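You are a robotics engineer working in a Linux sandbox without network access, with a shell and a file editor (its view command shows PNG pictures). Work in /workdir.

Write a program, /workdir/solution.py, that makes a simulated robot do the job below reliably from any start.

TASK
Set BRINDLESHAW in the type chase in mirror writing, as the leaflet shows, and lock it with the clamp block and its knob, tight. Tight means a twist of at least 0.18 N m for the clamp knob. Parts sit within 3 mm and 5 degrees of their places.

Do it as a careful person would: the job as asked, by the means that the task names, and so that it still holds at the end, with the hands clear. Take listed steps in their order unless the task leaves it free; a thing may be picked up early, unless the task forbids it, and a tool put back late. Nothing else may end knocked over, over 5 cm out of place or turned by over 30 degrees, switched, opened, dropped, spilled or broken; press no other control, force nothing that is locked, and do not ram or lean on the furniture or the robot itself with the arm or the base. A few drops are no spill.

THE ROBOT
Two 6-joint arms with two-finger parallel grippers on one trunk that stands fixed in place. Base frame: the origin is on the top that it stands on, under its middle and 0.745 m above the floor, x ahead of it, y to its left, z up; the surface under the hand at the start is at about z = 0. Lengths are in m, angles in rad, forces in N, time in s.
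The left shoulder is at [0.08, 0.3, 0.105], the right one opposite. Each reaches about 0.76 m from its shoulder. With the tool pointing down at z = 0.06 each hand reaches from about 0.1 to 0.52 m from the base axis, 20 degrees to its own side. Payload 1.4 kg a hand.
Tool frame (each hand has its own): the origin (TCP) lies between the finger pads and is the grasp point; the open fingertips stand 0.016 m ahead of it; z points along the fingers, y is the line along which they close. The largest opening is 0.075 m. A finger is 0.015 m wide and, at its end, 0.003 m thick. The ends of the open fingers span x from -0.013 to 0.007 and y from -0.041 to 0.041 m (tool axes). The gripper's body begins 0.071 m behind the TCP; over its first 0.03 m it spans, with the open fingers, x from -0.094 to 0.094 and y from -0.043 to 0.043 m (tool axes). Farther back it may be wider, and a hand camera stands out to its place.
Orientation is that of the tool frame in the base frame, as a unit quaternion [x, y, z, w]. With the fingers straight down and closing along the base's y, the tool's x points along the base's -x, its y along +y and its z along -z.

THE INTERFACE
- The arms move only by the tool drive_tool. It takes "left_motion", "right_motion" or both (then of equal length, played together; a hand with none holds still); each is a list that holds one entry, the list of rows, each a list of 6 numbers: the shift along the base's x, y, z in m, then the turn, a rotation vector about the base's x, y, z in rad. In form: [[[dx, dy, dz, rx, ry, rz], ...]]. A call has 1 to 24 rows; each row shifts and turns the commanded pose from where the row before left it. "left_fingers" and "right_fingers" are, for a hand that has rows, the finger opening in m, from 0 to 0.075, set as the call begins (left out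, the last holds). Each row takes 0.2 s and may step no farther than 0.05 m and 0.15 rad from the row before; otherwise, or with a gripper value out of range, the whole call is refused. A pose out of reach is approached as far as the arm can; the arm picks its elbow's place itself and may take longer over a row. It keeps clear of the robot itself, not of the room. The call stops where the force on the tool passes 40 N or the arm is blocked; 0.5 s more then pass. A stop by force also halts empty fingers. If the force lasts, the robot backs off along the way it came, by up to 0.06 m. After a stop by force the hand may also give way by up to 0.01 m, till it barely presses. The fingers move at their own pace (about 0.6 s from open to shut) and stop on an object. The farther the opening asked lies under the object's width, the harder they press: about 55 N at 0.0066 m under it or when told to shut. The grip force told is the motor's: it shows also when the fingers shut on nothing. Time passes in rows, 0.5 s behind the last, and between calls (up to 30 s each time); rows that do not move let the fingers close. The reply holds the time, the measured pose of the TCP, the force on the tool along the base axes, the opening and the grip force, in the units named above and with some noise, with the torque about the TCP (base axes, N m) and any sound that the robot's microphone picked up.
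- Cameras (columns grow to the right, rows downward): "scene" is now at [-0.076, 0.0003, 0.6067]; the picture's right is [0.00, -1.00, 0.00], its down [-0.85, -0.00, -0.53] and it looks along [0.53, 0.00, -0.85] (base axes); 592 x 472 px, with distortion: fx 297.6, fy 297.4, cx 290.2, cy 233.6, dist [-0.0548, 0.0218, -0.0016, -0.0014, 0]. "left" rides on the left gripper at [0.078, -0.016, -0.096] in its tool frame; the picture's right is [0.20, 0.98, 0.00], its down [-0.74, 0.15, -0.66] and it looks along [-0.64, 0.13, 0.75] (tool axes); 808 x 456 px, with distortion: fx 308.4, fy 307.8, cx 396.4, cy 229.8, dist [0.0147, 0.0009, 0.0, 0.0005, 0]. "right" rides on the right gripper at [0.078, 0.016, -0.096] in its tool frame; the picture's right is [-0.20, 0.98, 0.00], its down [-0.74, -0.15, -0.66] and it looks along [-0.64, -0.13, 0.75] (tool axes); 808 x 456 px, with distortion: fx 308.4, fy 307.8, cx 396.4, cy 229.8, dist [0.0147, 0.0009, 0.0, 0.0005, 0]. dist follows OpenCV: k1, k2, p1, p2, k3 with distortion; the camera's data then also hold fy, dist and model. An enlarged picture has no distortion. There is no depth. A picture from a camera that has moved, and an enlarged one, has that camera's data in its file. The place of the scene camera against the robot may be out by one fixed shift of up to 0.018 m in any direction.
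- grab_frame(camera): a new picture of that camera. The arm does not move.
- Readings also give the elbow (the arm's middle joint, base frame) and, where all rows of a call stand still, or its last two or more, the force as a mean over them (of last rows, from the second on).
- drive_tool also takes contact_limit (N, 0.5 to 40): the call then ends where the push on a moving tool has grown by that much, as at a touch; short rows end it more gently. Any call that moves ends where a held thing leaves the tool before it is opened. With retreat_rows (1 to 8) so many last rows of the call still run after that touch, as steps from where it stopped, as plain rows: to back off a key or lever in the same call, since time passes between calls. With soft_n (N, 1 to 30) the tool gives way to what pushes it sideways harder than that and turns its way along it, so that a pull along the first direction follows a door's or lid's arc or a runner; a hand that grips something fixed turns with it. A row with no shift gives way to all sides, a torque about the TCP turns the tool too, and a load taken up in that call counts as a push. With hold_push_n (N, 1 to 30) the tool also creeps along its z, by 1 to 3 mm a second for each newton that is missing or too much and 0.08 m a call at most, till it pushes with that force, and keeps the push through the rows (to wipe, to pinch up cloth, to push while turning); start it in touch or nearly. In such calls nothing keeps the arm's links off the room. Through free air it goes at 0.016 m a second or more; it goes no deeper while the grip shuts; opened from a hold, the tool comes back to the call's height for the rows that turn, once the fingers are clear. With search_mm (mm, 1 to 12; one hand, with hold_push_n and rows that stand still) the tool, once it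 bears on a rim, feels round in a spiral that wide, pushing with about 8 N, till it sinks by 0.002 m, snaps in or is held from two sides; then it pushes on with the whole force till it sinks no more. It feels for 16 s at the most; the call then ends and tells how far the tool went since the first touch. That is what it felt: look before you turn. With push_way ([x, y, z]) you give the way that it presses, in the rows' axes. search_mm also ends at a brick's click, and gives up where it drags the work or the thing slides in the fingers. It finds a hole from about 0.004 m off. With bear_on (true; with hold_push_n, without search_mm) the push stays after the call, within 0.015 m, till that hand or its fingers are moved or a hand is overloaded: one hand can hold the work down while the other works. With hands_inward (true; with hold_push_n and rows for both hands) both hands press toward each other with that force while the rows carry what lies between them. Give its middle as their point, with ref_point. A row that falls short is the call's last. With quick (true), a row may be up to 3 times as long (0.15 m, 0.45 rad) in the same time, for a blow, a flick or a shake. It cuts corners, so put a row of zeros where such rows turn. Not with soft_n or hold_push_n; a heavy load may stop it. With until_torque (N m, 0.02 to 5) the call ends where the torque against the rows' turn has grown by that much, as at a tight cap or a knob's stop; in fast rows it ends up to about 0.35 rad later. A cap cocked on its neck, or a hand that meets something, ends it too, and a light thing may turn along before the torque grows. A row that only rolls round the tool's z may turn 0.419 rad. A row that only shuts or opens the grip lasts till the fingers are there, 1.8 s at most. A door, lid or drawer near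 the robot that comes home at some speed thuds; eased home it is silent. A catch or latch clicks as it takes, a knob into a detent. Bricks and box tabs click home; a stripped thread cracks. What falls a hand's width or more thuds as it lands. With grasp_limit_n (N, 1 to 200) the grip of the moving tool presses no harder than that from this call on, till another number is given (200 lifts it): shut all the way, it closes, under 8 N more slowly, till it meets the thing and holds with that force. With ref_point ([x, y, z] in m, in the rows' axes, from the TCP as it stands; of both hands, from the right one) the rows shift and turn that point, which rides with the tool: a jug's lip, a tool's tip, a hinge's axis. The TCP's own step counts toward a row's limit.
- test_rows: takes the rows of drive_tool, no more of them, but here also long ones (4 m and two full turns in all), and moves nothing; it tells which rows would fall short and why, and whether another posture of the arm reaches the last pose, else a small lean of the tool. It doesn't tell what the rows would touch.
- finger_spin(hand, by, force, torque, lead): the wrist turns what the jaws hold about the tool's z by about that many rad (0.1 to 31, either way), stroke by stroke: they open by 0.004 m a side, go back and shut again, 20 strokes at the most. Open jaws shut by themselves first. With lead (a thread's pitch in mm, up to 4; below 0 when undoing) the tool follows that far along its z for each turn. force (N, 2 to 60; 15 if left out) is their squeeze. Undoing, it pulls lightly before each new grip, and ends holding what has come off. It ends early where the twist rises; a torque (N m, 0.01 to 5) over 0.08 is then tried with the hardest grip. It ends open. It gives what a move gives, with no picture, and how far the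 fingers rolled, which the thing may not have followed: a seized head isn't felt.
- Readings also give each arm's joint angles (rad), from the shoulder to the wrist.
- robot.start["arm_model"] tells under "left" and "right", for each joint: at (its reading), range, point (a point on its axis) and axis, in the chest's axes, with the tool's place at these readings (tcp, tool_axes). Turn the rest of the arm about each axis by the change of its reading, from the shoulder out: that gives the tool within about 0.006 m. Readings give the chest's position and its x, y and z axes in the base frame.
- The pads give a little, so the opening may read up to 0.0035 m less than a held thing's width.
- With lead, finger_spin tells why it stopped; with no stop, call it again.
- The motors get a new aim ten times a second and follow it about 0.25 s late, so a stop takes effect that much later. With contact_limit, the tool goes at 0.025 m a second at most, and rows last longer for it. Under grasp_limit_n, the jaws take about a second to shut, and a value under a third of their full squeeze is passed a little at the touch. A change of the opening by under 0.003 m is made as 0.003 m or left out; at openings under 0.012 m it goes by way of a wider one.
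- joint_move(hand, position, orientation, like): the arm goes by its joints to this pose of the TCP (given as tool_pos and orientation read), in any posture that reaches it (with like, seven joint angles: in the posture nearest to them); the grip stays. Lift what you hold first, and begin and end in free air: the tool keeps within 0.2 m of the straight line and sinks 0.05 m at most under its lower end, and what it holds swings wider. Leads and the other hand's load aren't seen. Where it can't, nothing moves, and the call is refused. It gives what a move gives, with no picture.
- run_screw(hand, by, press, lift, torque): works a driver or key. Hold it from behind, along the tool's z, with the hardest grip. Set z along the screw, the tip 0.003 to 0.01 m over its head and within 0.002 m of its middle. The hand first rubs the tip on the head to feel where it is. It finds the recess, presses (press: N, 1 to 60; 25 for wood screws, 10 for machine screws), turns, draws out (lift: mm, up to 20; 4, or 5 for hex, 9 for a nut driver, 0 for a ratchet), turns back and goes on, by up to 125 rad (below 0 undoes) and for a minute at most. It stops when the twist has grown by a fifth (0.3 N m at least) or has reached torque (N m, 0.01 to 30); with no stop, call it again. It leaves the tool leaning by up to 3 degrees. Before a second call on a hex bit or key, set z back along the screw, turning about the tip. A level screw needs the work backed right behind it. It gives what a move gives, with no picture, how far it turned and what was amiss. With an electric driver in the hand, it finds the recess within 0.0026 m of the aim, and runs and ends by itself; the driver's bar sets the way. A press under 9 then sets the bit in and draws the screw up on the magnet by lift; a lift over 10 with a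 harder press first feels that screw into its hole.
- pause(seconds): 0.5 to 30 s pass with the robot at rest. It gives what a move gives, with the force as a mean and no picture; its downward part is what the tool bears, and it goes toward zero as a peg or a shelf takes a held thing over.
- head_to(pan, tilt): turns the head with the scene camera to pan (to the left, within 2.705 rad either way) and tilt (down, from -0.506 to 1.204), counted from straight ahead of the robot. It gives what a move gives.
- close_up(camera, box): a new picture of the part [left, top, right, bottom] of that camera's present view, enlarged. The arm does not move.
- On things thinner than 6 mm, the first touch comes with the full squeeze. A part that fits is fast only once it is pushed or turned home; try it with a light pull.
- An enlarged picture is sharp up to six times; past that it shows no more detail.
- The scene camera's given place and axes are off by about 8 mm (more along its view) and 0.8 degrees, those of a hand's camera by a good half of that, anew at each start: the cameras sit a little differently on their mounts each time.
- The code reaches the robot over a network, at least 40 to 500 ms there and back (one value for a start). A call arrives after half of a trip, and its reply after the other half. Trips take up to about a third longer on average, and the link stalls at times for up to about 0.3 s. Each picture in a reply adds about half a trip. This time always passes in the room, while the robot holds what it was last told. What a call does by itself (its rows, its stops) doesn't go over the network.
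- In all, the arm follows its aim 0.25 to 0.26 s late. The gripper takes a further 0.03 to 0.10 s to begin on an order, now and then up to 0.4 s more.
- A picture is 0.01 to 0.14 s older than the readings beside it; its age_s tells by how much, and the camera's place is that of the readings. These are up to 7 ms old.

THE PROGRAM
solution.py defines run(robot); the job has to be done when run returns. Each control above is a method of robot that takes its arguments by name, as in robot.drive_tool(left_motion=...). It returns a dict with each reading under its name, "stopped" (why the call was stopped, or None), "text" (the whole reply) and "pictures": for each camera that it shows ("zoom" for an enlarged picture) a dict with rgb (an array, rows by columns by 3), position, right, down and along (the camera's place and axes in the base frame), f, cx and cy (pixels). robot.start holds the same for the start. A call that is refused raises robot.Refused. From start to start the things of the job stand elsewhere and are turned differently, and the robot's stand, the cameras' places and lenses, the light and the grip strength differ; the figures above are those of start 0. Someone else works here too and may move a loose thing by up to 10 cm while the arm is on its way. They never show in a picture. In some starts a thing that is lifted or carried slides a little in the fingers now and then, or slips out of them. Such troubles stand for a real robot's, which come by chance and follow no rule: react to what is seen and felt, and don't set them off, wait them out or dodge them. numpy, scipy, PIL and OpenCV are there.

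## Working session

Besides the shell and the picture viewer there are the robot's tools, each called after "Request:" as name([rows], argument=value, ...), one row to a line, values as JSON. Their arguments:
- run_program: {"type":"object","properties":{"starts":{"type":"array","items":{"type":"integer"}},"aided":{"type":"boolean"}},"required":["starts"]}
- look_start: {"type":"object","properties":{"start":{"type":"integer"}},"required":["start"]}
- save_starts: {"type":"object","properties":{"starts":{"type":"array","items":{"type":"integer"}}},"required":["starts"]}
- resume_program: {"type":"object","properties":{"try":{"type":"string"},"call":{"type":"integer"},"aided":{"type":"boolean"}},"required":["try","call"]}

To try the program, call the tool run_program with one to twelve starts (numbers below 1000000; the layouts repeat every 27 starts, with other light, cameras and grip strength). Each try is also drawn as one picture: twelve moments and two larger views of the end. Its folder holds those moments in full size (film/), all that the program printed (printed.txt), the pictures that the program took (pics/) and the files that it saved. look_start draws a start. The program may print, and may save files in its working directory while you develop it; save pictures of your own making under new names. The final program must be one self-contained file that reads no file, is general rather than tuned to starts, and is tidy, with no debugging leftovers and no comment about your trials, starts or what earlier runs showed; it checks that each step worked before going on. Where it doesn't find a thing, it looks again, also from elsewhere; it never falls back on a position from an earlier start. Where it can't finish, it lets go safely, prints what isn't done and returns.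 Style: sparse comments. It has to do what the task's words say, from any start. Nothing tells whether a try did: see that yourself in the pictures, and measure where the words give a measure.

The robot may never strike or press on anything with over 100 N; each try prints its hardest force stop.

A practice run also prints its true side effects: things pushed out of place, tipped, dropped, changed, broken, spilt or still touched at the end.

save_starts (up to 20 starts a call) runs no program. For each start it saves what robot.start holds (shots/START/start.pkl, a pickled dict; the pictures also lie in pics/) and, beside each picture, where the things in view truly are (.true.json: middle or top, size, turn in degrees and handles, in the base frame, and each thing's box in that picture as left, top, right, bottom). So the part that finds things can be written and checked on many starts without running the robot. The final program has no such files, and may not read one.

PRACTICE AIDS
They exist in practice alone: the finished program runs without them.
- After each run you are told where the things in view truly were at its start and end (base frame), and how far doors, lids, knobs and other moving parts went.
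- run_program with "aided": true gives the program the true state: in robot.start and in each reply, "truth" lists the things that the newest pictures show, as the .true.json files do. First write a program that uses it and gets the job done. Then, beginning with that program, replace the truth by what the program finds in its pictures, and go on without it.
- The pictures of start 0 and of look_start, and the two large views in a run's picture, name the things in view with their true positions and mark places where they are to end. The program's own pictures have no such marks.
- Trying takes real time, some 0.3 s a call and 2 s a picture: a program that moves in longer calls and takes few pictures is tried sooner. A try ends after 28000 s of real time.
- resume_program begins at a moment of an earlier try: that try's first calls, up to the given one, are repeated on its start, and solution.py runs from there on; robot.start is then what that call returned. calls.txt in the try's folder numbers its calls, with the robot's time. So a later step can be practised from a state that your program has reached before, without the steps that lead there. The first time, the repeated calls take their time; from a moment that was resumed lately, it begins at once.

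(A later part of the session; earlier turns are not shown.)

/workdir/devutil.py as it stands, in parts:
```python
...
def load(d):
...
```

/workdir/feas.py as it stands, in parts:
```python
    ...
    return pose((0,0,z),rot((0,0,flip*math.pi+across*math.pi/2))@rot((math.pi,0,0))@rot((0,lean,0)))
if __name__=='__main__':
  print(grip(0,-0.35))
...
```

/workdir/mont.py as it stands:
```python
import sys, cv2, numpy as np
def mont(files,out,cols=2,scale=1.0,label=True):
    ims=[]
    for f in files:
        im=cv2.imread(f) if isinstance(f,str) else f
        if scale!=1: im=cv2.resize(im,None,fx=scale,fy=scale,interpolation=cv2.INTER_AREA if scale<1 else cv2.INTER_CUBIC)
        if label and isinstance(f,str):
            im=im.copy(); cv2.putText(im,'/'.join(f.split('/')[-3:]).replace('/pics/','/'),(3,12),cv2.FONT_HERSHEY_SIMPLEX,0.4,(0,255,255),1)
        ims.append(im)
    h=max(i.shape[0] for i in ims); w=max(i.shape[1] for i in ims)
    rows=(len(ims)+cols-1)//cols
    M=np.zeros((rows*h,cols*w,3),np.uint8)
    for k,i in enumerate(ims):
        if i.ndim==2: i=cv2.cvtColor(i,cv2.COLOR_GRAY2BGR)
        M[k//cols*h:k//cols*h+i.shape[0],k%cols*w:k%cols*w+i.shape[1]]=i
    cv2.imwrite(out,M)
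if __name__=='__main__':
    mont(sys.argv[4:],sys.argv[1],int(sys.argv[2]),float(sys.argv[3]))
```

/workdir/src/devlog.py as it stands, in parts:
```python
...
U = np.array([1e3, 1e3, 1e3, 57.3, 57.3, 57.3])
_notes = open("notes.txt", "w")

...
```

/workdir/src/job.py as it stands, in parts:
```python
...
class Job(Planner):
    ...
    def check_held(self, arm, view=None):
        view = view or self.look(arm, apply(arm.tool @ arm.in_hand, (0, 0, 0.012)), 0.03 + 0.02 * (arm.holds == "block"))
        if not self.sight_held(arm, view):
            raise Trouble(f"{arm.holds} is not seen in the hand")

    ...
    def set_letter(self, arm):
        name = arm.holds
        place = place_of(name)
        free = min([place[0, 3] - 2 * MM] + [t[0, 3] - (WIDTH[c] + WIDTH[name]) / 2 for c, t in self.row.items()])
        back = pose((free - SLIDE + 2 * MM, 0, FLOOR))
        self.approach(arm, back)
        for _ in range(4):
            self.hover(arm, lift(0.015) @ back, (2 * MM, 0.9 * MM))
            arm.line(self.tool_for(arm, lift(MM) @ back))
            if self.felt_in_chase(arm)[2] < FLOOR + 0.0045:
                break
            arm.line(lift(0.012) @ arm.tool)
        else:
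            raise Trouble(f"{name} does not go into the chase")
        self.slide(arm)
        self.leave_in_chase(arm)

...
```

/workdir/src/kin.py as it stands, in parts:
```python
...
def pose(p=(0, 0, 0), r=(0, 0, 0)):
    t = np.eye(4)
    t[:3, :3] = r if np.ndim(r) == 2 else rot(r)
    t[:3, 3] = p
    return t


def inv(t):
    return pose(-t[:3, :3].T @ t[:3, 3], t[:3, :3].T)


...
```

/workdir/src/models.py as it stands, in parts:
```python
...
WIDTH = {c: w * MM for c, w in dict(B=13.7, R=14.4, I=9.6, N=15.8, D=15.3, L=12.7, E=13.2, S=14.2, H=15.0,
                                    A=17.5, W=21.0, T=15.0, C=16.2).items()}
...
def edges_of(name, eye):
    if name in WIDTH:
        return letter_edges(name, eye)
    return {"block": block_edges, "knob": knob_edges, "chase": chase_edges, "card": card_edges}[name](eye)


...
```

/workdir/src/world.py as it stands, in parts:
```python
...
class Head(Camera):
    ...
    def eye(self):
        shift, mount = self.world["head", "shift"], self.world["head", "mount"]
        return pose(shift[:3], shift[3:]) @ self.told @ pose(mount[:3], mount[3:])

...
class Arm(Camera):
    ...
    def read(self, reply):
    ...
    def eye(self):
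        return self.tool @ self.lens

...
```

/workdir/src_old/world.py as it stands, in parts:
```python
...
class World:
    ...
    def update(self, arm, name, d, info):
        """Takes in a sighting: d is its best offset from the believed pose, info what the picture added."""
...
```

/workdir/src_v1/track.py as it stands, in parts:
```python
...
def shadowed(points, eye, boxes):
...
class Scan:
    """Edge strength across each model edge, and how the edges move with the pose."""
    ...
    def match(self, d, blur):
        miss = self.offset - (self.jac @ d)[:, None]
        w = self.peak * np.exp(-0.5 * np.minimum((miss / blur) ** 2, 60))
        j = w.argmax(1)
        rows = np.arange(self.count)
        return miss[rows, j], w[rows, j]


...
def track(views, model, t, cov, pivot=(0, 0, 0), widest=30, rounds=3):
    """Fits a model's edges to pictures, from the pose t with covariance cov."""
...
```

```bash
cd /workdir; awk '$1>=795' runs/016_start1/notes.txt | grep -v "truth\|follow" | cut -c1-230 | head -70; echo ...; tail -40 runs/016_start1/notes.txt | cut -c1-230
```

```text
795 IN CHASE [  0.2  -1.3   9.0  -0.3   0.0 133.9] [ 0.5 -0.9  0.1]
795 TROUBLE knob does not come to rest over its place
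796 route right 0 1 0.025
800 held knob 0.79 64 [ 0.2 -0.0 -0.1 -0.1 -0.0 -0.0]
801 settle [-0.6  0.1  1.1] [-2.7  1.6  2.5 -3.6 -1.2 -5.4]
802 settle [ 0.7 -1.4 -0.5] [ 5.6  2.6 -4.1 -0.3  0.1  2.7]
803 settle [ 0.3 -0.3 -1.1] [ 2.3 -0.9 -3.9  4.0  0.5  0.8]
804 held knob 0.75 64 [-0.1  0.0  0.0  0.1  0.0  0.1]
805 IN CHASE [  0.2  -1.0   7.9   0.0   0.3 134.0] [0.3 0.0 1.0]
806 settle [ 0.4 -0.3  1.0] [ 3.9  2.9  1.1 -3.7  2.2  4.2]
807 settle [-0.8  0.6  0.6] [-2.3 -1.9  3.3 -2.6  2.0 -4.0]
808 settle [0.8 0.5 0.9] [ 4.3  1.7  1.6 -0.9  3.4  8.0]
809 held knob 0.76 64 [ 0.0  0.0 -0.0  0.1  0.0  0.0]
810 IN CHASE [  0.5   0.1  10.1   0.1  -0.2 134.2] [ 0.8 -0.4  0.6]
812 STOPPED stopped in row 3 (right hand): the torque grew by the amount asked; the commanded pose is now the measured one [ 106.8   58.4  -47.8   79.0  564.7 2190.4]
812 stroke 0 True 2.12 [-0.2  0.4  0.3] -0.07 [(1.0, [0.231, -0.092, 0.02]), (-38.0, [0.135, -0.094, 0.048])]
815 knob [145.9 -91.1  38.7] miss [ 1.0 -0.5 -1.2 -0.1  0.5 -0.3]
817 STOPPED stopped in row 6 (right hand): the torque grew by the amount asked; the commanded pose is now the measured one [  87.7   76.4  -69.1  134.4  508.8 1988.8]
817 stroke 1 True 1.94 [-0.4 -0.1  0.2] -0.04 [(1.0, [0.231, -0.092, 0.02]), (-49.0, [0.135, -0.094, 0.048])]
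820 knob [146.6 -91.2  38.9] miss [-1.1  0.9  0.5 -0.5  0.3 -0.5]
822 final -0.022 [0.3 1.0 0.0] 0.05 [  0.4 -20.5   8.7  -8.2   8.6  18.1] [(1.0, [0.231, -0.092, 0.02]), (-51.0, [0.135, -0.094, 0.048])]
823 final -0.055 [1.7 2.2 0.3] 0.05 [  2.5 -23.7  11.1 -10.9  11.1  23.4] [(1.0, [0.231, -0.092, 0.02]), (-53.0, [0.135, -0.094, 0.048])]
824 final -0.092 [ 0.1  1.0 -0.9] 0.12 [  2.2 -18.4   6.9  -5.7  10.5  18.8] [(1.0, [0.231, -0.092, 0.02]), (-55.0, [0.135, -0.094, 0.048])]
825 final -0.125 [ 1.5  1.3 -0.4] 0.02 [  3.9 -19.4   7.9  -6.7  13.1  22.3] [(1.0, [0.231, -0.092, 0.02]), (-57.0, [0.135, -0.094, 0.048])]
826 final -0.172 [3.1 3.1 0.3] 0.03 [  1.9 -18.2   7.2  -4.0   8.1   8.6] [(1.0, [0.231, -0.092, 0.02]), (-60.0, [0.135, -0.094, 0.048])]
828 knob [146.6 -91.2  38.8] miss [-0.8  0.1 -0.1 -0.6 -0.0 -0.6]
830 STOPPED stopped in row 9 (right hand): the torque grew by the amount asked; the commanded pose is now the measured one [  67.8   93.7  -87.0  191.8  401.5 1597.5]
830 stroke 2 True 1.56 [ 0.6 -0.7  0.0] -0.06 [(1.0, [0.231, -0.092, 0.02]), (-102.0, [0.135, -0.094, 0.048])]
833 knob [146.9 -90.9  38.7] miss [ 0.5  0.9 -0.2 -0.2  0.4 -0.1]
835 final -0.027 [3.1 2.2 0.9] 0.1 [  2.4 -17.4   7.4 -10.0   7.8  15.1] [(1.0, [0.231, -0.092, 0.02]), (-104.0, [0.135, -0.094, 0.048])]
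836 final -0.064 [3.1 1.6 1.1] 0.06 [  2.2 -18.2   7.8  -9.9   7.8  13.4] [(1.0, [0.231, -0.092, 0.02]), (-107.0, [0.135, -0.094, 0.048])]
837 final -0.094 [2.0 2.0 0.7] 0.05 [  4.8 -19.1   8.4 -11.2  10.5  20.8] [(1.0, [0.231, -0.092, 0.02]), (-108.0, [0.135, -0.094, 0.048])]
838 final -0.128 [ 1.8  1.1 -0.9] 0.08 [  4.2 -17.4   7.3 -10.1  10.5  20.1] [(1.0, [0.231, -0.092, 0.02]), (-110.0, [0.135, -0.094, 0.048])]
839 final -0.168 [ 3.0  1.4 -1.0] 0.08 [  5.2 -18.6   8.0  -9.7  10.5  16.8] [(1.0, [0.231, -0.092, 0.02]), (-113.0, [0.135, -0.094, 0.048])]
841 knob [146.9 -90.9  38.7] miss [-1.5 -0.0  0.7 -0.3 -0.2 -0.4]
843 STOPPED stopped in row 8 (right hand): the torque grew by the amount asked; the commanded pose is now the measured one [  74.8   91.4  -84.3  173.5  465.2 1802.7]
843 stroke 3 True 1.77 [ 0.3 -1.6  0.7] -0.05 [(1.0, [0.231, -0.092, 0.02]), (-146.0, [0.135, -0.094, 0.048])]
846 knob [146.5 -91.0  38.7] miss [-0.1  1.0 -0.6 -0.2  0.6  0.0]
848 final -0.028 [ 2.4  0.0 -1.0] 0.06 [ -0.3 -18.2   9.9 -12.0   1.6  12.4] [(1.0, [0.231, -0.092, 0.02]), (-148.0, [0.135, -0.094, 0.048])]
849 final -0.066 [2.9 2.3 0.6] 0.08 [ -0.5 -21.2  12.0 -13.6   1.5   9.2] [(1.0, [0.231, -0.092, 0.02]), (-150.0, [0.134, -0.094, 0.048])]
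850 final -0.096 [ 2.1  2.3 -0.2] 0.09 [  2.9 -22.6  12.9 -15.3   4.4  17.6] [(1.0, [0.231, -0.092, 0.02]), (-152.0, [0.134, -0.094, 0.048])]
851 final -0.132 [3.5 1.3 0.7] 0.07 [  1.9 -21.8  12.5 -13.9   4.1  14.8] [(1.0, [0.231, -0.092, 0.02]), (-154.0, [0.134, -0.094, 0.048])]
852 final -0.168 [ 3.1  2.1 -0.3] 0.02 [  2.6 -24.6  14.9 -16.1   4.8  15.1] [(1.0, [0.231, -0.092, 0.02]), (-156.0, [0.134, -0.094, 0.048])]
854 knob [146.5 -91.0  38.7] miss [-0.4  0.6  1.5 -0.4  0.5  0.0]
856 STOPPED stopped in row 7 (right hand): the torque grew by the amount asked; the commanded pose is now the measured one [  80.8   69.5  -72.6  163.5  472.5 1818.3]
856 stroke 4 True 1.77 [-0.9 -0.7  0.3] -0.05 [(1.0, [0.231, -0.092, 0.02]), (170.0, [0.134, -0.094, 0.048])]
859 knob [146.7 -90.9  38.7] miss [ 0.3  1.2 -0.1 -0.1  0.5 -0.3]
861 final -0.029 [2.0 0.8 0.0] 0.02 [  0.2 -12.3   2.1  -4.7   2.1  10.5] [(1.0, [0.231, -0.092, 0.02]), (168.0, [0.135, -0.094, 0.048])]
862 final -0.056 [ 1.3  1.5 -0.2] 0.07 [  3.7 -13.2   2.6  -6.8   6.6  21.6] [(1.0, [0.231, -0.092, 0.02]), (166.0, [0.135, -0.094, 0.048])]
863 final -0.092 [1.4 2.2 0.0] 0.01 [  4.8 -14.3   3.6  -7.3   8.5  21.2] [(1.0, [0.231, -0.092, 0.02]), (164.0, [0.135, -0.094, 0.048])]
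864 final -0.135 [ 2.4  1.2 -0.3] 0.01 [  0.9 -17.3   6.3  -8.0   2.0  10.8] [(1.0, [0.231, -0.092, 0.02]), (162.0, [0.134, -0.094, 0.048])]
865 final -0.169 [2.5 2.5 0.4] 0.08 [  2.6 -11.9   1.5  -3.4   3.6  12.0] [(1.0, [0.231, -0.092, 0.02]), (159.0, [0.134, -0.094, 0.047])]
868 knob [146.8 -91.0  38.6] miss [-0.0  0.7  0.6 -0.4  0.6 -0.2]
870 stroke 5 False 0.01 [ 1.2 -1.3 -0.7] 0.06 [(1.0, [0.231, -0.092, 0.02]), (23.0, [0.134, -0.094, 0.047])]
872 knob [146.8 -91.0  38.3] miss [-0.0  0.2  0.6 -0.2  0.5 -0.4]
874 stroke 6 False 0.01 [ 1.2 -1.7  1.0] 0.08 [(1.0, [0.231, -0.092, 0.02]), (-113.0, [0.134, -0.094, 0.047])]
876 knob [146.8 -91.0  37.9] miss [-1.0  1.3  0.6 -0.2  0.3 -0.3]
878 stroke 7 False 0.0 [ 1.8 -4.2 -0.1] 0.03 [(1.0, [0.231, -0.092, 0.02]), (112.0, [0.134, -0.094, 0.046])]
880 knob [146.8 -91.0  37.6] miss [-1.2  0.6  0.4 -0.1  0.4 -0.4]
882 STOPPED stopped in row 11 (right hand): the torque grew by the amount asked; the commanded pose is now the measured one [  57.7  100.0  -95.1  208.4  355.0 1466.8]
882 stroke 8 True 1.43 [-0.6 -1.0  0.6] -0.05 [(1.0, [0.231, -0.092, 0.02]), (60.0, [0.134, -0.094, 0.046])]
885 knob [146.7 -90.9  37.4] miss [-0.3  1.0 -0.2 -0.3  0.5 -0.2]
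887 final -0.027 [1.3 2.1 0.7] 0.05 [  2.0 -13.6   5.9  -8.8   8.3  14.0] [(1.0, [0.231, -0.092, 0.02]), (58.0, [0.134, -0.094, 0.046])]
888 final -0.055 [0.6 1.6 0.2] 0.03 [  0.9 -16.8   8.3 -11.6   6.5  21.0] [(1.0, [0.231, -0.092, 0.02]), (56.0, [0.134, -0.094, 0.046])]
889 final -0.088 [ 2.5  2.0 -0.1] 0.09 [  0.5 -17.5   9.0 -12.4   6.4  21.8] [(1.0, [0.231, -0.092, 0.02]), (54.0, [0.134, -0.094, 0.046])]
890 final -0.123 [3.1 2.5 0.3] 0.03 [  2.3 -18.4   9.5 -12.9   8.6  23.9] [(1.0, [0.231, -0.092, 0.02]), (52.0, [0.134, -0.094, 0.046])]
891 final -0.159 [1.6 2.2 0.1] 0.07 [  3.2 -19.3  10.4 -13.5   9.0  24.2] [(1.0, [0.231, -0.092, 0.02]), (51.0, [0.134, -0.094, 0.046])]
894 knob [146.4 -91.2  37.5] miss [-0.5  0.1  0.2 -0.7  0.4 -0.3]
896 stroke 9 False 0.01 [ 2.2 -1.8 -0.6] 0.05 [(1.0, [0.231, -0.092, 0.02]), (-69.0, [0.134, -0.094, 0.046])]
898 knob [146.4 -91.2  37.1] miss [-1.7  0.7  0.4 -0.3  0.4 -0.4]
...
1030 knob [147.0 -90.4  35.3] miss [-1.5  1.0 -0.3 -0.5  0.0 -0.6]
1032 STOPPED stopped in row 9 (right hand): the torque grew by the amount asked; the commanded pose is now the measured one [  67.0   94.9  -87.9  199.9  399.5 1577.1]
1032 stroke 22 True 1.54 [ 1.0 -0.4  0.8] -0.06 [(2.0, [0.231, -0.092, 0.02]), (-73.0, [0.134, -0.094, 0.044])]
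1035 follow knob 0.86 82 [ 0.2  0.3  0.0 -0.2  0.0  1.9]
1035    truth knob [   0.7   13.1    0.1 -119.0] 
1035 knob [146.7 -90.9  35.1] miss [-0.2  0.9 -0.1 -0.1 -0.0 -0.4]
1037 final -0.031 [4.2 3.1 0.1] 0.06 [  3.0 -12.0   2.2  -3.9   7.7  10.2] [(2.0, [0.231, -0.092, 0.02]), (-75.0, [0.134, -0.094, 0.044])]
1038 final -0.063 [2.8 2.6 0.4] 0.07 [  4.9 -13.0   3.2  -5.3   9.8  15.2] [(2.0, [0.231, -0.092, 0.02]), (-77.0, [0.134, -0.094, 0.044])]
1039 final -0.099 [3.0 1.8 1.7] 0.04 [  4.3 -11.9   2.6  -3.9   9.3  13.0] [(2.0, [0.231, -0.092, 0.02]), (-79.0, [0.134, -0.094, 0.044])]
1040 final -0.13 [3.6 1.4 1.2] 0.06 [  3.5 -16.5   6.2  -7.9   7.8  17.7] [(2.0, [0.231, -0.092, 0.02]), (-81.0, [0.134, -0.094, 0.044])]
1041 final -0.16 [2.0 2.2 0.3] 0.07 [  5.4 -13.3   3.5  -5.6  10.1  23.0] [(2.0, [0.231, -0.092, 0.02]), (-83.0, [0.134, -0.094, 0.044])]
1043 knob [146.7 -90.9  35.1] miss [-0.7  0.9 -0.5 -0.3  0.2 -0.5]
1045 stroke 23 False 0.02 [ 1.8 -4.1  0.0] 0.03 [(2.0, [0.231, -0.092, 0.02]), (156.0, [0.134, -0.094, 0.043])]
1047 knob [146.7 -90.9  34.8] miss [-2.1  0.5 -1.0 -0.1 -0.0 -0.3]
1049 STOPPED stopped in row 6 (right hand): the torque grew by the amount asked; the commanded pose is now the measured one [  86.2   77.9  -69.6  143.9  507.6 1931.0]
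1049 stroke 24 True 1.88 [ 0.5 -1.0  0.8] -0.03 [(2.0, [0.231, -0.092, 0.02]), (132.0, [0.134, -0.094, 0.043])]
1052 follow knob 0.9 81 [-0.1 -0.1  0.1 -0.0 -0.1 -4.8]
1052    truth knob [ -6.2 -11.7   0.7  31.2] 
1052 knob [146.8 -90.8  34.7] miss [-0.8  1.1 -1.1 -0.4 -0.1 -0.6]
1054 final -0.013 [ 0.9  0.1 -0.9] 0.08 [  6.2 -12.5   6.8 -13.1  12.8  31.6] [(2.0, [0.231, -0.092, 0.02]), (131.0, [0.134, -0.094, 0.043])]
1055 final -0.053 [3.4 4.1 1.1] 0.07 [  7.5 -12.3   6.4 -10.8  14.2  27.4] [(2.0, [0.231, -0.092, 0.02]), (129.0, [0.134, -0.094, 0.043])]
1056 final -0.086 [1.6 1.5 0.7] 0.1 [  7.1 -14.7   8.6 -13.3  14.3  30.2] [(2.0, [0.231, -0.092, 0.02]), (127.0, [0.134, -0.094, 0.043])]
1057 final -0.128 [3.5 2.6 0.3] 0.04 [  5.4 -15.2   8.8 -12.1  11.9  21.5] [(2.0, [0.231, -0.092, 0.02]), (124.0, [0.134, -0.094, 0.043])]
1058 final -0.162 [1.4 2.7 0.1] 0.07 [  3.9 -16.3  10.0 -12.4   9.8  20.4] [(2.0, [0.231, -0.092, 0.02]), (123.0, [0.134, -0.094, 0.043])]
1061 follow knob 0.87 82 [ 0.5 -0.0 -0.1 -0.1 -0.1  5.2]
1061    truth knob [ -4.3 -12.3   0.6  45.4] 
1061 knob [146.6 -90.9  34.6] miss [-0.8 -0.3 -0.8 -0.1  0.3 -0.4]
1063 STOPPED stopped in row 4 (right hand): the torque grew by the amount asked; the commanded pose is now the measured one [  98.5   51.4  -45.5   75.9  564.9 2220.0]
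1063 stroke 25 True 2.16 [-0.9 -0.1  0.0] -0.05 [(2.0, [0.231, -0.092, 0.02]), (115.0, [0.134, -0.094, 0.043])]
1066 follow knob 0.74 82 [-0.7  0.5 -0.0 -0.3  0.6  5.7]
1066    truth knob [ -3.1 -11.8   0.4  59.1] 
1066 knob [146.0 -91.8  34.4] miss [-1.2  0.1  0.0 -0.8  0.3 -0.0]
1068 final -0.027 [2.0 1.8 0.9] 0.04 [  3.6 -23.9  13.4 -13.1  13.8  17.4] [(2.0, [0.231, -0.092, 0.02]), (112.0, [0.134, -0.094, 0.043])]
1069 final -0.067 [ 3.6  2.1 -0.3] 0.08 [  3.6 -23.2  12.8 -10.6  12.6  12.1] [(2.0, [0.231, -0.092, 0.02]), (110.0, [0.134, -0.094, 0.043])]
1070 final -0.1 [4.5 2.0 1.2] 0.08 [  5.8 -17.9   8.1  -5.8  13.9  13.8] [(2.0, [0.231, -0.092, 0.02]), (107.0, [0.134, -0.094, 0.043])]
1071 final -0.135 [2.5 1.9 0.0] 0.07 [  6.2 -22.6  12.3  -9.9  13.9  15.2] [(2.0, [0.231, -0.092, 0.02]), (105.0, [0.134, -0.094, 0.043])]
1072 final -0.164 [1.6 2.5 0.0] 0.07 [  7.8 -25.0  14.5 -12.9  16.6  23.8] [(2.0, [0.231, -0.092, 0.02]), (103.0, [0.134, -0.094, 0.043])]
1074 knob [146.0 -91.8  34.4] miss [-0.1  0.1  0.0 -0.6  0.5 -0.5]
1079 reset aim [-0.8  0.5  0.4 -0.7 -0.1 -0.9]
1079 route right 0 30 0.025
```

```bash
cd /workdir; tail -45 runs/016_start7/notes.txt | cut -c1-250; cat runs/016_start7/printed.txt | tail -30 | cut -c1-400
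```

```text
861 final -0.089 [-0.2 -0.9 -0.6] 0.08 [ -3.2   7.0  -8.5  -5.9   1.2 -22.4] [(-82.0, [0.242, 0.211, 0.02]), (-66.0, [0.228, 0.306, 0.043])]
862 final -0.123 [-1.9 -0.8 -0.9] 0.14 [ -0.9   8.2  -9.6  -4.9   3.0 -22.1] [(-82.0, [0.242, 0.211, 0.02]), (-67.0, [0.228, 0.306, 0.043])]
863 final -0.16 [-1.5  0.6 -0.1] 0.12 [ -5.5   8.2  -9.6  -4.6   0.4 -24.3] [(-82.0, [0.242, 0.211, 0.02]), (-69.0, [0.228, 0.306, 0.043])]
865 knob [227.4 309.5  33.4] miss [-0.5 -0.5 -1.5  0.7  0.1 -0.1]
867 stroke 35 False 0.02 [-2.2 -0.9 -2.2] 0.11 [(-82.0, [0.242, 0.211, 0.02]), (-140.0, [0.228, 0.306, 0.043])]
869 knob [227.4 309.5  33.2] miss [ 0.2  0.7 -2.3  0.8  0.5  0.0]
871 STOPPED stopped in row 12 (left hand): the torque grew by the amount asked; the commanded pose is now the measured one [  50.1   43.0  -36.0   -1.1    3.7 -225.5]
871 stroke 36 True 0.27 [ 0.3 -0.2  0.4] -0.01 [(-82.0, [0.242, 0.211, 0.02]), (177.0, [0.228, 0.306, 0.043])]
874 follow knob 0.97 82 [-0.2 -0.1  0.0 -0.0  0.0 -3.4]
874    truth knob [  0.8  -3.6  -0.9 105.1] 
874 knob [227.4 309.6  33.1] miss [ 0.5  0.1 -1.6  0.5  0.5 -0.4]
876 final -0.018 [-2.1 -1.3 -1.5] 0.02 [ -1.8  11.0 -11.4  -3.0   5.6 -21.4] [(-82.0, [0.242, 0.211, 0.02]), (176.0, [0.228, 0.306, 0.043])]
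877 final -0.056 [-0.7 -0.1 -2.0] 0.02 [ -4.0   5.7  -8.2  -5.2   4.1 -21.2] [(-82.0, [0.242, 0.211, 0.02]), (173.0, [0.228, 0.306, 0.043])]
878 final -0.082 [0.4 0.3 0.2] 0.05 [ -3.3  10.5 -11.4  -4.0   4.5 -29.7] [(-82.0, [0.242, 0.211, 0.02]), (172.0, [0.228, 0.306, 0.043])]
879 final -0.122 [-0.5 -1.3 -1.0] 0.07 [ -4.3   4.7  -7.9  -5.9   2.9 -26.6] [(-82.0, [0.242, 0.211, 0.02]), (170.0, [0.228, 0.306, 0.043])]
880 final -0.156 [ 0.5 -1.4 -0.4] 0.06 [ -1.1   6.0  -9.0  -4.9   4.7 -24.4] [(-82.0, [0.242, 0.211, 0.02]), (168.0, [0.228, 0.306, 0.043])]
883 follow knob 0.96 82 [-0.0  0.3  0.1  0.0 -0.1  6.4]
883    truth knob [  1.3  -3.6  -0.9 120.5] 
883 knob [227.5 309.8  33.1] miss [-0.6 -0.1 -1.5  0.2  0.4 -0.1]
885 stroke 37 False 0.02 [-1.4 -0.4 -2.1] 0.06 [(-82.0, [0.242, 0.211, 0.02]), (100.0, [0.228, 0.306, 0.042])]
887 knob [227.5 309.8  32.9] miss [-0.1  0.9 -2.5  0.6  0.3 -0.4]
890 stroke 38 False 0.02 [-0.6  0.1 -2.4] 0.04 [(-82.0, [0.242, 0.211, 0.02]), (31.0, [0.228, 0.306, 0.042])]
892 knob [227.5 309.8  32.7] miss [ 0.5 -1.0 -2.0  0.3  0.6 -0.2]
894 stroke 39 False 0.02 [-1.1 -2.5 -2.8] 0.09 [(-82.0, [0.242, 0.211, 0.02]), (-36.0, [0.228, 0.307, 0.042])]
896 knob [227.5 309.8  32.5] miss [-0.6 -0.6 -1.4  0.5  0.4 -0.1]
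898 stroke 40 False 0.02 [-1.3  0.7  0.0] 0.09 [(-82.0, [0.242, 0.211, 0.02]), (-79.0, [0.228, 0.307, 0.042])]
901 follow knob 0.96 82 [-0.0 -0.4 -0.0 -0.0 -0.0  8.1]
901    truth knob [-2.9 -0.2 -0.7 15.6] 
901 knob [227.2 309.8  32.3] miss [-2.0 -2.7 -1.5  0.4 -0.0  0.0]
904 STOPPED stopped in row 13 (left hand): the held thing left the tool; the commanded pose is now the measured one [ 13.1   3.3   1.7  53.2 -63.6 -30.1]
904 stroke 41 True 0.04 [-0.6  0.2 -0.2] 0.0 [(-82.0, [0.242, 0.211, 0.02]), (-79.0, [0.228, 0.306, 0.042])]
907 follow knob 0.97 81 [ 0.2  0.1  0.2 -0.0 -0.1 -0.3]
907    truth knob [-4.0  0.0 -0.8 15.2] 
907 knob [227.3 309.9  32.2] miss [-1.1  3.3 -1.4  0.6  0.8  0.3]
910 final -0.005 [ 0.1 -1.6 -0.2] 0.19 [  5.5  19.4 -21.5   1.2  10.0 -27.6] [(-82.0, [0.242, 0.211, 0.02]), (-80.0, [0.228, 0.306, 0.042])]
911 final -0.024 [0.2 0.1 0.6] 0.25 [  6.9  23.8 -25.1   1.4  14.6 -42.6] [(-82.0, [0.242, 0.211, 0.02]), (-81.0, [0.228, 0.306, 0.042])]
912 final -0.053 [ 1.2 -0.2  0.4] 0.29 [  8.0  20.8 -23.6  -0.4  14.8 -47.3] [(-82.0, [0.242, 0.211, 0.02]), (-82.0, [0.228, 0.306, 0.042])]
913 final -0.089 [0.0 0.3 0.3] 0.37 [ 11.4  21.1 -24.2   1.0  16.8 -43.3] [(-82.0, [0.242, 0.211, 0.02]), (-85.0, [0.228, 0.306, 0.042])]
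914 final -0.127 [-0.8 -0.1 -0.5] 0.31 [  9.4  12.4 -19.0  -2.7  14.8 -42.8] [(-82.0, [0.242, 0.211, 0.02]), (-87.0, [0.228, 0.306, 0.042])]
915 final -0.149 [ 0.2 -1.2  0.0] 0.4 [ 10.7  17.9 -22.3  -2.3  15.3 -55.3] [(-82.0, [0.242, 0.211, 0.02]), (-88.0, [0.228, 0.306, 0.042])]
916 final -0.185 [0.2 0.9 0.0] 0.39 [  8.5  13.8 -19.2  -4.3  15.1 -56.8] [(-82.0, [0.242, 0.211, 0.02]), (-90.0, [0.228, 0.306, 0.042])]
917 final -0.214 [-1.1  0.3 -0.4] 0.39 [  9.4  14.2 -19.6  -4.6  15.2 -62.4] [(-82.0, [0.242, 0.211, 0.02]), (-92.0, [0.228, 0.306, 0.042])]
918 final -0.239 [-0.4  2.1  1.6] 0.45 [ 10.0  15.9 -21.0  -5.0  15.3 -71.5] [(-82.0, [0.242, 0.211, 0.02]), (-93.0, [0.228, 0.306, 0.042])]
922 reset aim [-1.4 -1.5  0.6 -0.8  1.1 -1.5]
922 route left 0 22 0.025
real seconds 1319 cpu 60 calls 925 troubles at [304]
```

```bash
cd /workdir; awk '$1>=696 && $1<=760' runs/016_start2/notes.txt | cut -c1-170; ls runs/016_start2/fit_07[0-5]*_W_*; ls runs/016_start2/pics | tail -12
```

```text
701 verify left W 0.66 124 [ 2.5 -0.2 -3.0 -0.4 -0.4  0.4]
701    truth W [-3.5 -6.6  0.1  2.3] 
701 direct W right 1.06 [3.1 0.0 0.3]
701 route left 0 31 0.025
704 route right 0 21 0.025
706 verify right W 0.66 128 [-0.8  0.3 -2.1 -0.3 -0.5  0.2]
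706    truth W [-2.6 -5.8  0.2  2.2] 
707 settle [0.9 0.5 0.8] [-4.5  8.0 -5.2  8.0 -8.0 -6.5]
708 settle [0.7 0.8 0.6] [-3.8  8.0 -4.7  8.0 -5.5 -5.4]
709 follow W 0.59 128 [-0.2  0.2 -0.5  0.0 -0.3  0.0]
709 TROUBLE W is not under the hand
711 direct W right 1.07 [3.1 0.0 0.3]
711 route right 0 1 0.025
713 verify right W 0.67 128 [-0.4 -0.1 -2.3 -0.2 -0.4  0.2]
713    truth W [-2.8 -5.3  0.2  2.2] 
714 settle [ 0.2 -0.3  1.3] [-0.9  5.6  0.0 -0.0 -3.4 -4.2]
715 follow W 0.54 128 [-0.2 -0.8 -0.8  0.1 -0.3  0.2]
715 TROUBLE W is not under the hand
717 direct W right 1.07 [3.1 0.0 0.3]
717 route right 0 1 0.025
719 verify right W 0.59 128 [-0.5 -0.3 -2.4 -0.1 -0.2  0.3]
723 verify right W 0.49 128 [-0.4  0.5 -2.5 -0.2 -0.3  0.1]
723 TROUBLE W is not where it was
738 route right 0 21 0.025
745 verify scene W 0.6 134 [ 1.3 -0.7  2.4 -0.0  0.4 -1.0]
745 NEW W
745    truth W [-5.5 -5.9  0.0  1.1] 
745 direct W right 1.06 [3.1 0.0 0.3]
745 route right 0 21 0.025
747 verify right W 0.62 128 [-0.5  0.6 -2.1 -0.0 -0.4  0.6]
747    truth W [-3.3 -5.6  0.1  2.0] 
748 settle [-0.3  0.1  1.3] [-3.1  6.5 -1.0  1.0 -3.8  0.9]
749 follow W 0.52 128 [-0.4 -0.1 -1.0 -0.0 -0.4  0.2]
749 TROUBLE W is not under the hand
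751 direct W right 1.07 [3.1 0.0 0.3]
751 route right 0 1 0.025
753 verify right W 0.59 128 [-0.8 -0.0 -2.6 -0.0 -0.2  0.0]
757 verify right W 0.48 128 [-1.1  0.4 -2.4 -0.3 -0.1 -0.2]
757 TROUBLE W is not where it was
757 route right 0 21 0.025
runs/016_start2/fit_0701_W_0.jpg
runs/016_start2/fit_0706_W_0.jpg
runs/016_start2/fit_0709_W_0.jpg
runs/016_start2/fit_0713_W_0.jpg
runs/016_start2/fit_0715_W_0.jpg
runs/016_start2/fit_0719_W_0.jpg
runs/016_start2/fit_0723_W_0.jpg
runs/016_start2/fit_0745_W_0.jpg
runs/016_start2/fit_0747_W_0.jpg
runs/016_start2/fit_0749_W_0.jpg
runs/016_start2/fit_0753_W_0.jpg
runs/016_start2/fit_0757_W_0.jpg
795_zoom.json
795_zoom.png
799_zoom.json
799_zoom.png
800_right.json
800_right.png
801_zoom.json
801_zoom.png
802_zoom.json
802_zoom.png
803_zoom.json
803_zoom.png
```

```bash
cd /workdir; R=runs/016_start; python3 mont.py v/a.png 2 1.0 ${R}2/fit_0709_W_0.jpg ${R}2/fit_0723_W_0.jpg ${R}0/fit_0112_R_0.jpg ${R}0/fit_0398_H_0.jpg ${R}11/fit_0265_D_0.jpg ${R}3/fit_0193_N_0.jpg
```

```text
(no output)
```

View /workdir/v/a.png

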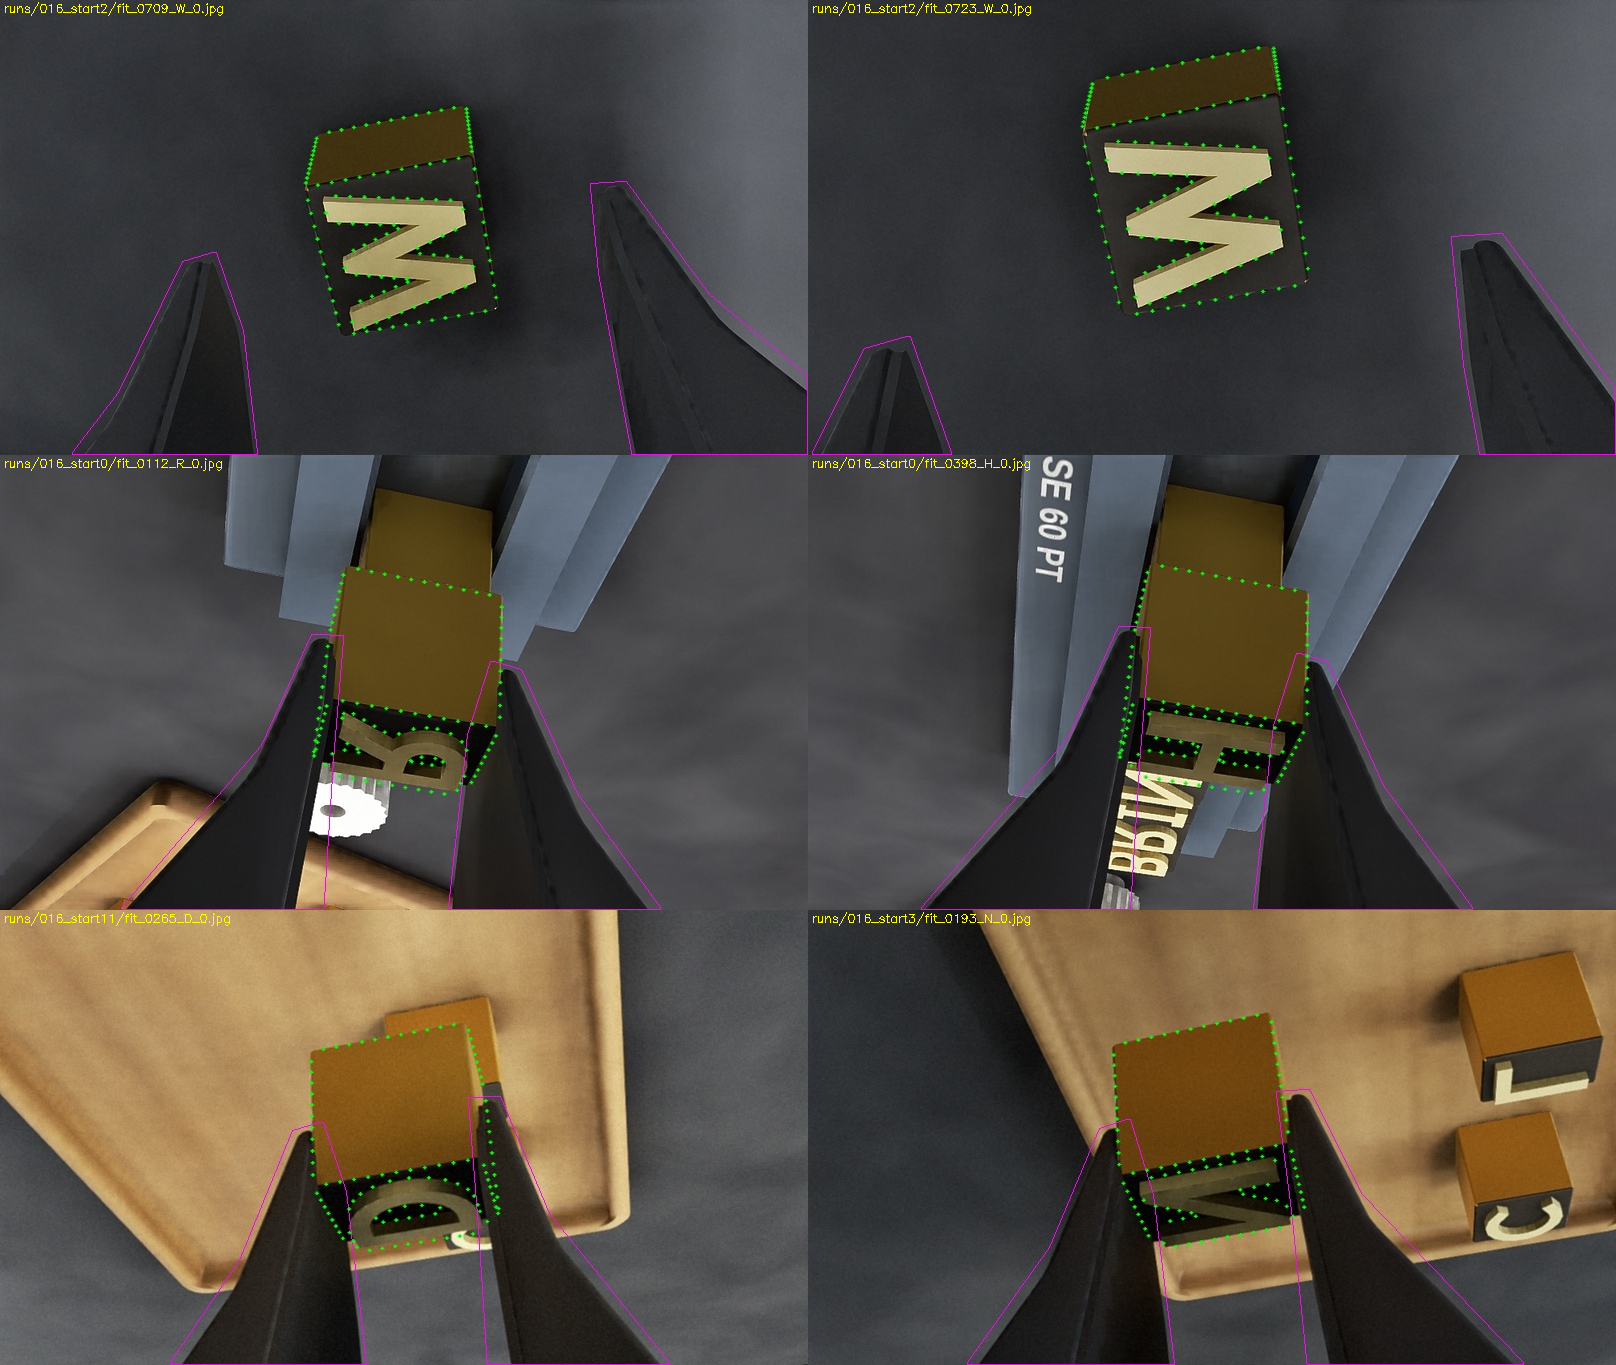

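```bash
cd /workdir; cp -r src src_v2; cp solution.py sol_v2.py; cat dev.py | head -60; cat runs/016_start2/pics/801_zoom.json | head -c 600; ls runs/016_start2/pics | head -8; python3 - <<'E'
import pickle
f=open('/workdir/runs/016_start2/log.pkl','rb')
for i in range(12):
    n,name,a,r=pickle.load(f); print(n,name,a if name!='drive_tool' else '',list(r.get('pictures',{})), [k for k in r][:30] if i==1 else '')
E
```

```text
from devutil import *
import time
from mont import mont
for f in 'kin view track models solids find'.split():
    if os.path.exists(f'src/{f}.py'): exec(compile(open(f'src/{f}.py').read(),f'src/{f}.py','exec'))
class Cam:
    def __init__(s,pic):
        u,_,v=np.linalg.svd(np.column_stack([pic['right'],pic['down'],pic['along']])); s.eye=pose(pic['position'],u@v)
def tpose(t): return pose((*t['centre'][:2],t['foot_top_z'][0]),(0,0,math.radians(t['yaw'])))
def short(n):
    n=n.split(); return n[1].upper() if n[0]=='letter' else n[0] if n[-1]=='tray' else n[-1]
def qof(r,h): return np.delete(r[h+'_joint angles'],2)
def mkview(p,card=None,grow=0.025):
    v=View(p,Cam(p)); r=p['read']; S=grown(MAST,0.012)
    for h in SIDE:
        A=arm_solids(h,qof(r,h),r[h+'_gripper_width'])
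        if h==p['cam']:
            v.hidden=finger_mask(v,v.eye@inv(nominal_lens(h)),r[h+'_gripper_width']); A=A[:5]
        S+=grown(A,grow)
    if card is not None: S+=grown(card_solids(card),0.005)
    v.hide(S); return v
def alltruth(d):
    T={}
    for n,name,args,r in load(d):
        for t in r.get('truth') or []: T[short(t['name'])]=tpose(t)
    return T
STARTS=[27,28,29,30,31,32,33,34,35,36,38,39]

def cardof(s):
    d=f'runs/010_start{s}'; F=[]
    for p in shots(d):
        if p['kind']=='scene': F+=spot_card(mkview(p,None,0.012))
    return sorted(F,key=lambda f:-f[0])
{"position": [0.2016, -0.1303, 0.1976], "right": [0.2592, 0.9648, -0.0449], "down": [0.8609, -0.2097, 0.4637], "along": [0.438, -0.1588, -0.8849], "f": 455.0, "cx": 210.8, "cy": 263.8, "age_s": 0.036}000_left.json
000_left.png
000_right.json
000_right.png
000_scene.json
000_scene.png
001_zoom.json
001_zoom.png
0 start {} ['scene', 'right', 'left'] 
1 close_up {'camera': 'left', 'box': [258, 133, 534, 288]} ['zoom'] ['stopped', 'text', '2.93 times; it has an f, cx and cy of its own', 'truth', 'pictures']
2 close_up {'camera': 'right', 'box': [258, 133, 534, 288]} ['zoom'] 
3 head_to {'pan': 0, 'tilt': 1.05} [] 
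4 pause {'seconds': 0.5} [] 
5 grab_frame {'camera': 'scene'} ['scene'] 
6 close_up {'camera': 'scene', 'box': [302, 161, 436, 267]} ['zoom'] 
7 close_up {'camera': 'scene', 'box': [343, 243, 442, 322]} ['zoom'] 
8 close_up {'camera': 'scene', 'box': [190, 155, 327, 265]} ['zoom'] 
9 close_up {'camera': 'scene', 'box': [478, 235, 592, 325]} ['zoom'] 
10 head_to {'pan': 0.8, 'tilt': 1.05} [] 
11 pause {'seconds': 0.5} [] 
```

```bash
cd /workdir; cat devutil.py; cat > replay.py <<'E'
"""Replays a logged run through a solution file. usage: from replay import *; g=loadsol(path); replay(g,dir)"""
import os,sys,pickle,glob,numpy as np
from PIL import Image
class Diverged(BaseException): pass
class Fake:
    class Refused(Exception): pass
    def __init__(s,d,upto=10**9):
        s.d=d; s.calls=[]; s.upto=upto
        f=open(d+'/log.pkl','rb')
        while True:
            try: c=pickle.load(f)
            except EOFError: break
            if c[1]!='note': s.calls.append(c)
        s.k=0; s.truth={}; s.n=0; s.start=s.full(s.calls[0])
    def full(s,c):
        n,name,a,r=c; r=dict(r)
        for t in r.get('truth') or []: s.truth[t['name']]=t
        pics={}
        for cam,p in r['pictures'].items():
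            pics[cam]=dict(p,rgb=np.array(Image.open(f'{s.d}/pics/{n:03d}_{cam}.png').convert('RGB')))
        r['pictures']=pics
        return r
    def __getattr__(s,name):
        def call(**kw):
            s.k+=1
            if s.k>=len(s.calls) or s.k>s.upto: raise Diverged('end')
            c=s.calls[s.k]
            if c[1]!=name: raise Diverged(f'{s.k}: {name} vs {c[1]}')
            s.n=c[0]
            return s.full(c)
        return call
def loadsol(path,notes='/dev/null'):
    src=open(path).read().replace('open("notes.txt", "w")',f'open("{notes}", "w")')
    g={'__name__':'sol'}; exec(compile(src,path,'exec'),g)
    g['show']=lambda *a:None
    return g
def replay(g,d,upto=10**9):
    r=Fake(d,upto); g['LOG']=r
    try: g['_run'](r)
    except Diverged as e: print(d,'diverged',e,file=sys.stderr)
    return r
E
cat > an24.py <<'E'
from replay import *
import math
g=loadsol('sol_v2.py'); globals().update({k:v for k,v in g.items() if not k.startswith('__')})
out=[]
rng=np.random.default_rng(1)
def detail(views,model,t,pivot):
    rows=[]
    for v in views:
        s=Scan(v,model,t,np.asarray(pivot,float),np.eye(6)*1e-12,30)
        if s.count:
            miss,w=s.match(np.zeros(6),0.8); m2,w2=s.match(np.zeros(6),1.3)
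            rows.append(np.column_stack([s.edges,s.jac,w,w2,s.strength[:,s.half-2:s.half+3].max(1),np.full(s.count,len(rows))]))
    return np.vstack(rows).astype(np.float32) if rows else np.zeros((0,19),np.float32)
old=g['Sight'].fit
def fit(self,views,name,t,cov,pivot=(0,0,0)):
    f=old(self,views,name,t,cov,pivot)
    who=sys._getframe(1).f_code.co_name
    if who in('follow','sight_held','leave_in_chase','verify') and name!='card':
        anchor=self.world["chase"] if name=="chase" and name in self.world else t
        covers=[(inv(anchor)@fr,lo,hi) for fr,lo,hi in self.covers(views[0].camera,name)]
        def mk(n):
            def model(eye):
                e=edges_of(n,eye); return e[~shadowed(e[:,:3]+(eye-e[:,:3])*0.004,eye,covers)]
            return model
        out.append((g['LOG'].n,who,name,'right',f.support,detail(views,mk(name),f.pose,pivot)))
        if who!='verify' and rng.random()<0.5 or who=='verify' and name in WIDTH and rng.random()<0.3:
            if name in WIDTH and rng.random()<0.5:
                o=str(rng.choice([c for c in WIDTH if c!=name and abs(WIDTH[c]-WIDTH[name])<0.003] or ['L']))
                f2=track(views,mk(o),f.pose,cov,pivot,60); out.append((g['LOG'].n,who,name,'as '+o,f2.support,detail(views,mk(o),f2.pose,pivot)))
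            else:
                d=rng.choice([-1,1])*rng.uniform(0.008,0.04); ax=int(rng.random()<0.3)
                if who=='sight_held': ax=0
                t2=f.pose@pose(np.eye(3)[ax]*d)
                f2=track(views,mk(name),t2,cov,pivot,60)
                if np.linalg.norm((f2.pose-f.pose)[:3,3])>0.002:
                    out.append((g['LOG'].n,who,name,f'shift {ax} {d*1e3:.0f}',f2.support,detail(views,mk(name),f2.pose,pivot)))
    return f
g['Sight'].fit=fit
for s in sys.argv[1:]:
    out.clear(); r=replay(g,f'runs/016_start{s}'); pickle.dump(out,open(f'v/fits{s}.pkl','wb')); print(s,r.k,len(out),flush=True)
E
export OMP_NUM_THREADS=1; (timeout 560 python3 an24.py 0 2 5 9 12 > v/o1 2>&1 &) ; timeout 560 python3 an24.py 1 3 6 11 > v/o2 2>&1; sleep 5; cat v/o1 v/o2
```

```text
import pickle,glob,os,re,sys,cv2,numpy as np
sys.path.insert(0,'/workdir/src')
np.set_printoptions(precision=4, suppress=True, linewidth=170)
def rundir(d):
    if isinstance(d,int): return glob.glob(f'/workdir/runs/{d:03d}_*')[0]
    return d
class Pic(dict):
    def __missing__(self,k):
        if k=='rgb': return cv2.imread(self['file'])[:,:,::-1].copy()
        raise KeyError(k)
def load(d):
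    d=rundir(d); L=[]
    with open(d+'/log.pkl','rb') as f:
        while True:
            try: L.append(pickle.load(f))
            except Exception: break
    files=sorted(glob.glob(d+'/pics/*.png'),key=lambda p:int(os.path.basename(p).split('_')[0]))
    rest=[f for f in files if not os.path.basename(f).startswith('000_')]
    k=0
    for n,name,args,r in L:
        for c in list(r.get('pictures',{})):
            r['pictures'][c]=Pic(r['pictures'][c])
            if name=='start': r['pictures'][c]['file']=f'{d}/pics/000_{c}.png'
            elif k<len(rest): r['pictures'][c]['file']=rest[k]; k+=1
    return L
def shots(d):
    """pictures with the latest readings"""
    out=[]; last=None; truth={}; note=None
    for n,name,args,r in load(d):
        if name=='note': note=args
        if 't' in r: last=r
        for t in r.get('truth') or []: truth[t['name']]=t
        for c,p in r.get('pictures',{}).items():
            p.update(n=n,cam=args.get('camera',c),kind=c,read=last,truth=dict(truth),args=args,note=note); out.append(p)
    return out
Traceback (most recent call last):
  File "/workdir/an24.py", line 40, in <module>
    out.clear(); r=replay(g,f'runs/016_start{s}'); pickle.dump(out,open(f'v/fits{s}.pkl','wb')); print(s,r.k,len(out),flush=True)
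                   ~~~~~~^^^^^^^^^^^^^^^^^^^^^^^^
  File "/workdir/replay.py", line 39, in replay
    try: g['_run'](r)
         ~~~~~~~~~^^^
  File "sol_v2.py", line 1763, in run
    job.survey()
    ~~~~~~~~~~^^
  File "sol_v2.py", line 1420, in survey
    self.scan(self.head, everything - set(w.things()) | {"card"})
    ~~~~~~~~~^^^^^^^^^^^^^^^^^^^^^^^^^^^^^^^^^^^^^^^^^^^^^^^^^^^^
  File "sol_v2.py", line 1117, in scan
    seen |= self.read_letters(self.look(camera, middle, half + 0.015), middle, half, wanted - seen)
                              ~~~~~~~~~^^^^^^^^^^^^^^^^^^^^^^^^^^^^^^
  File "sol_v2.py", line 987, in look
    view = camera.view(at, size)
  File "sol_v2.py", line 790, in view
    pic = self.picture(at, size)
  File "sol_v2.py", line 763, in picture
    return self.robot.close_up(camera=self.name, box=box)["pictures"]["zoom"]
           ~~~~~~~~~~~~~~~~~~~^^^^^^^^^^^^^^^^^^^^^^^^^^^
  File "/workdir/replay.py", line 30, in call
    return s.full(c)
           ~~~~~~^^^
  File "/workdir/replay.py", line 20, in full
    pics[cam]=dict(p,rgb=np.array(Image.open(f'{s.d}/pics/{n:03d}_{cam}.png').convert('RGB')))
                                  ~~~~~~~~~~^^^^^^^^^^^^^^^^^^^^^^^^^^^^^^^^^
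FileNotFoundError: [Errno 2] No such file or directory: 'runs/016_start0/pics/010_zoom.png'
Traceback (most recent call last):
  File "/workdir/an24.py", line 40, in <module>
    out.clear(); r=replay(g,f'runs/016_start{s}'); pickle.dump(out,open(f'v/fits{s}.pkl','wb')); print(s,r.k,len(out),flush=True)
                   ~~~~~~^^^^^^^^^^^^^^^^^^^^^^^^
  File "/workdir/replay.py", line 39, in replay
    try: g['_run'](r)
         ~~~~~~~~~^^^
  File "sol_v2.py", line 1763, in run
    job.survey()
    ~~~~~~~~~~^^
  File "sol_v2.py", line 1420, in survey
    self.scan(self.head, everything - set(w.things()) | {"card"})
    ~~~~~~~~~^^^^^^^^^^^^^^^^^^^^^^^^^^^^^^^^^^^^^^^^^^^^^^^^^^^^
  File "sol_v2.py", line 1105, in scan
    view, seen = self.look(camera, card="card" not in wanted), set()
                 ~~~~~~~~~^^^^^^^^^^^^^^^^^^^^^^^^^^^^^^^^^^^
  File "sol_v2.py", line 987, in look
    view = camera.view(at, size)
  File "sol_v2.py", line 790, in view
    pic = self.picture(at, size)
  File "sol_v2.py", line 757, in picture
    return self.robot.grab_frame(camera=self.name)["pictures"][self.name]
           ~~~~~~~~~~~~~~~~~~~~~^^^^^^^^^^^^^^^^^^
  File "/workdir/replay.py", line 30, in call
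    return s.full(c)
           ~~~~~~^^^
  File "/workdir/replay.py", line 20, in full
    pics[cam]=dict(p,rgb=np.array(Image.open(f'{s.d}/pics/{n:03d}_{cam}.png').convert('RGB')))
                                  ~~~~~~~~~~^^^^^^^^^^^^^^^^^^^^^^^^^^^^^^^^^
FileNotFoundError: [Errno 2] No such file or directory: 'runs/016_start1/pics/013_scene.png'
```

```bash
cd /workdir; python3 - <<'E'
s=open('replay.py').read()
s=s.replace("""        f=open(d+'/log.pkl','rb')
        while True:
            try: c=pickle.load(f)
            except EOFError: break
            if c[1]!='note': s.calls.append(c)
""","""        import devutil
        s.calls=[c for c in devutil.load(d) if c[1]!='note']
""").replace("rgb=np.array(Image.open(f'{s.d}/pics/{n:03d}_{cam}.png').convert('RGB'))","rgb=p['rgb']")
open('replay.py','w').write(s)
E
export OMP_NUM_THREADS=1; (timeout 560 python3 an24.py 0 2 5 9 12 > v/o1 2>&1 &) ; timeout 560 python3 an24.py 1 3 6 11 > v/o2 2>&1; sleep 5; cat v/o1 v/o2
```

```text
0 1256 433
Not done: W
2 760 340
Not done: I
5 257 158
Not done: I
9 227 171
12 849 362
1 1083 453
3 729 384
Not done: knob
6 1207 401
11 758 384
```

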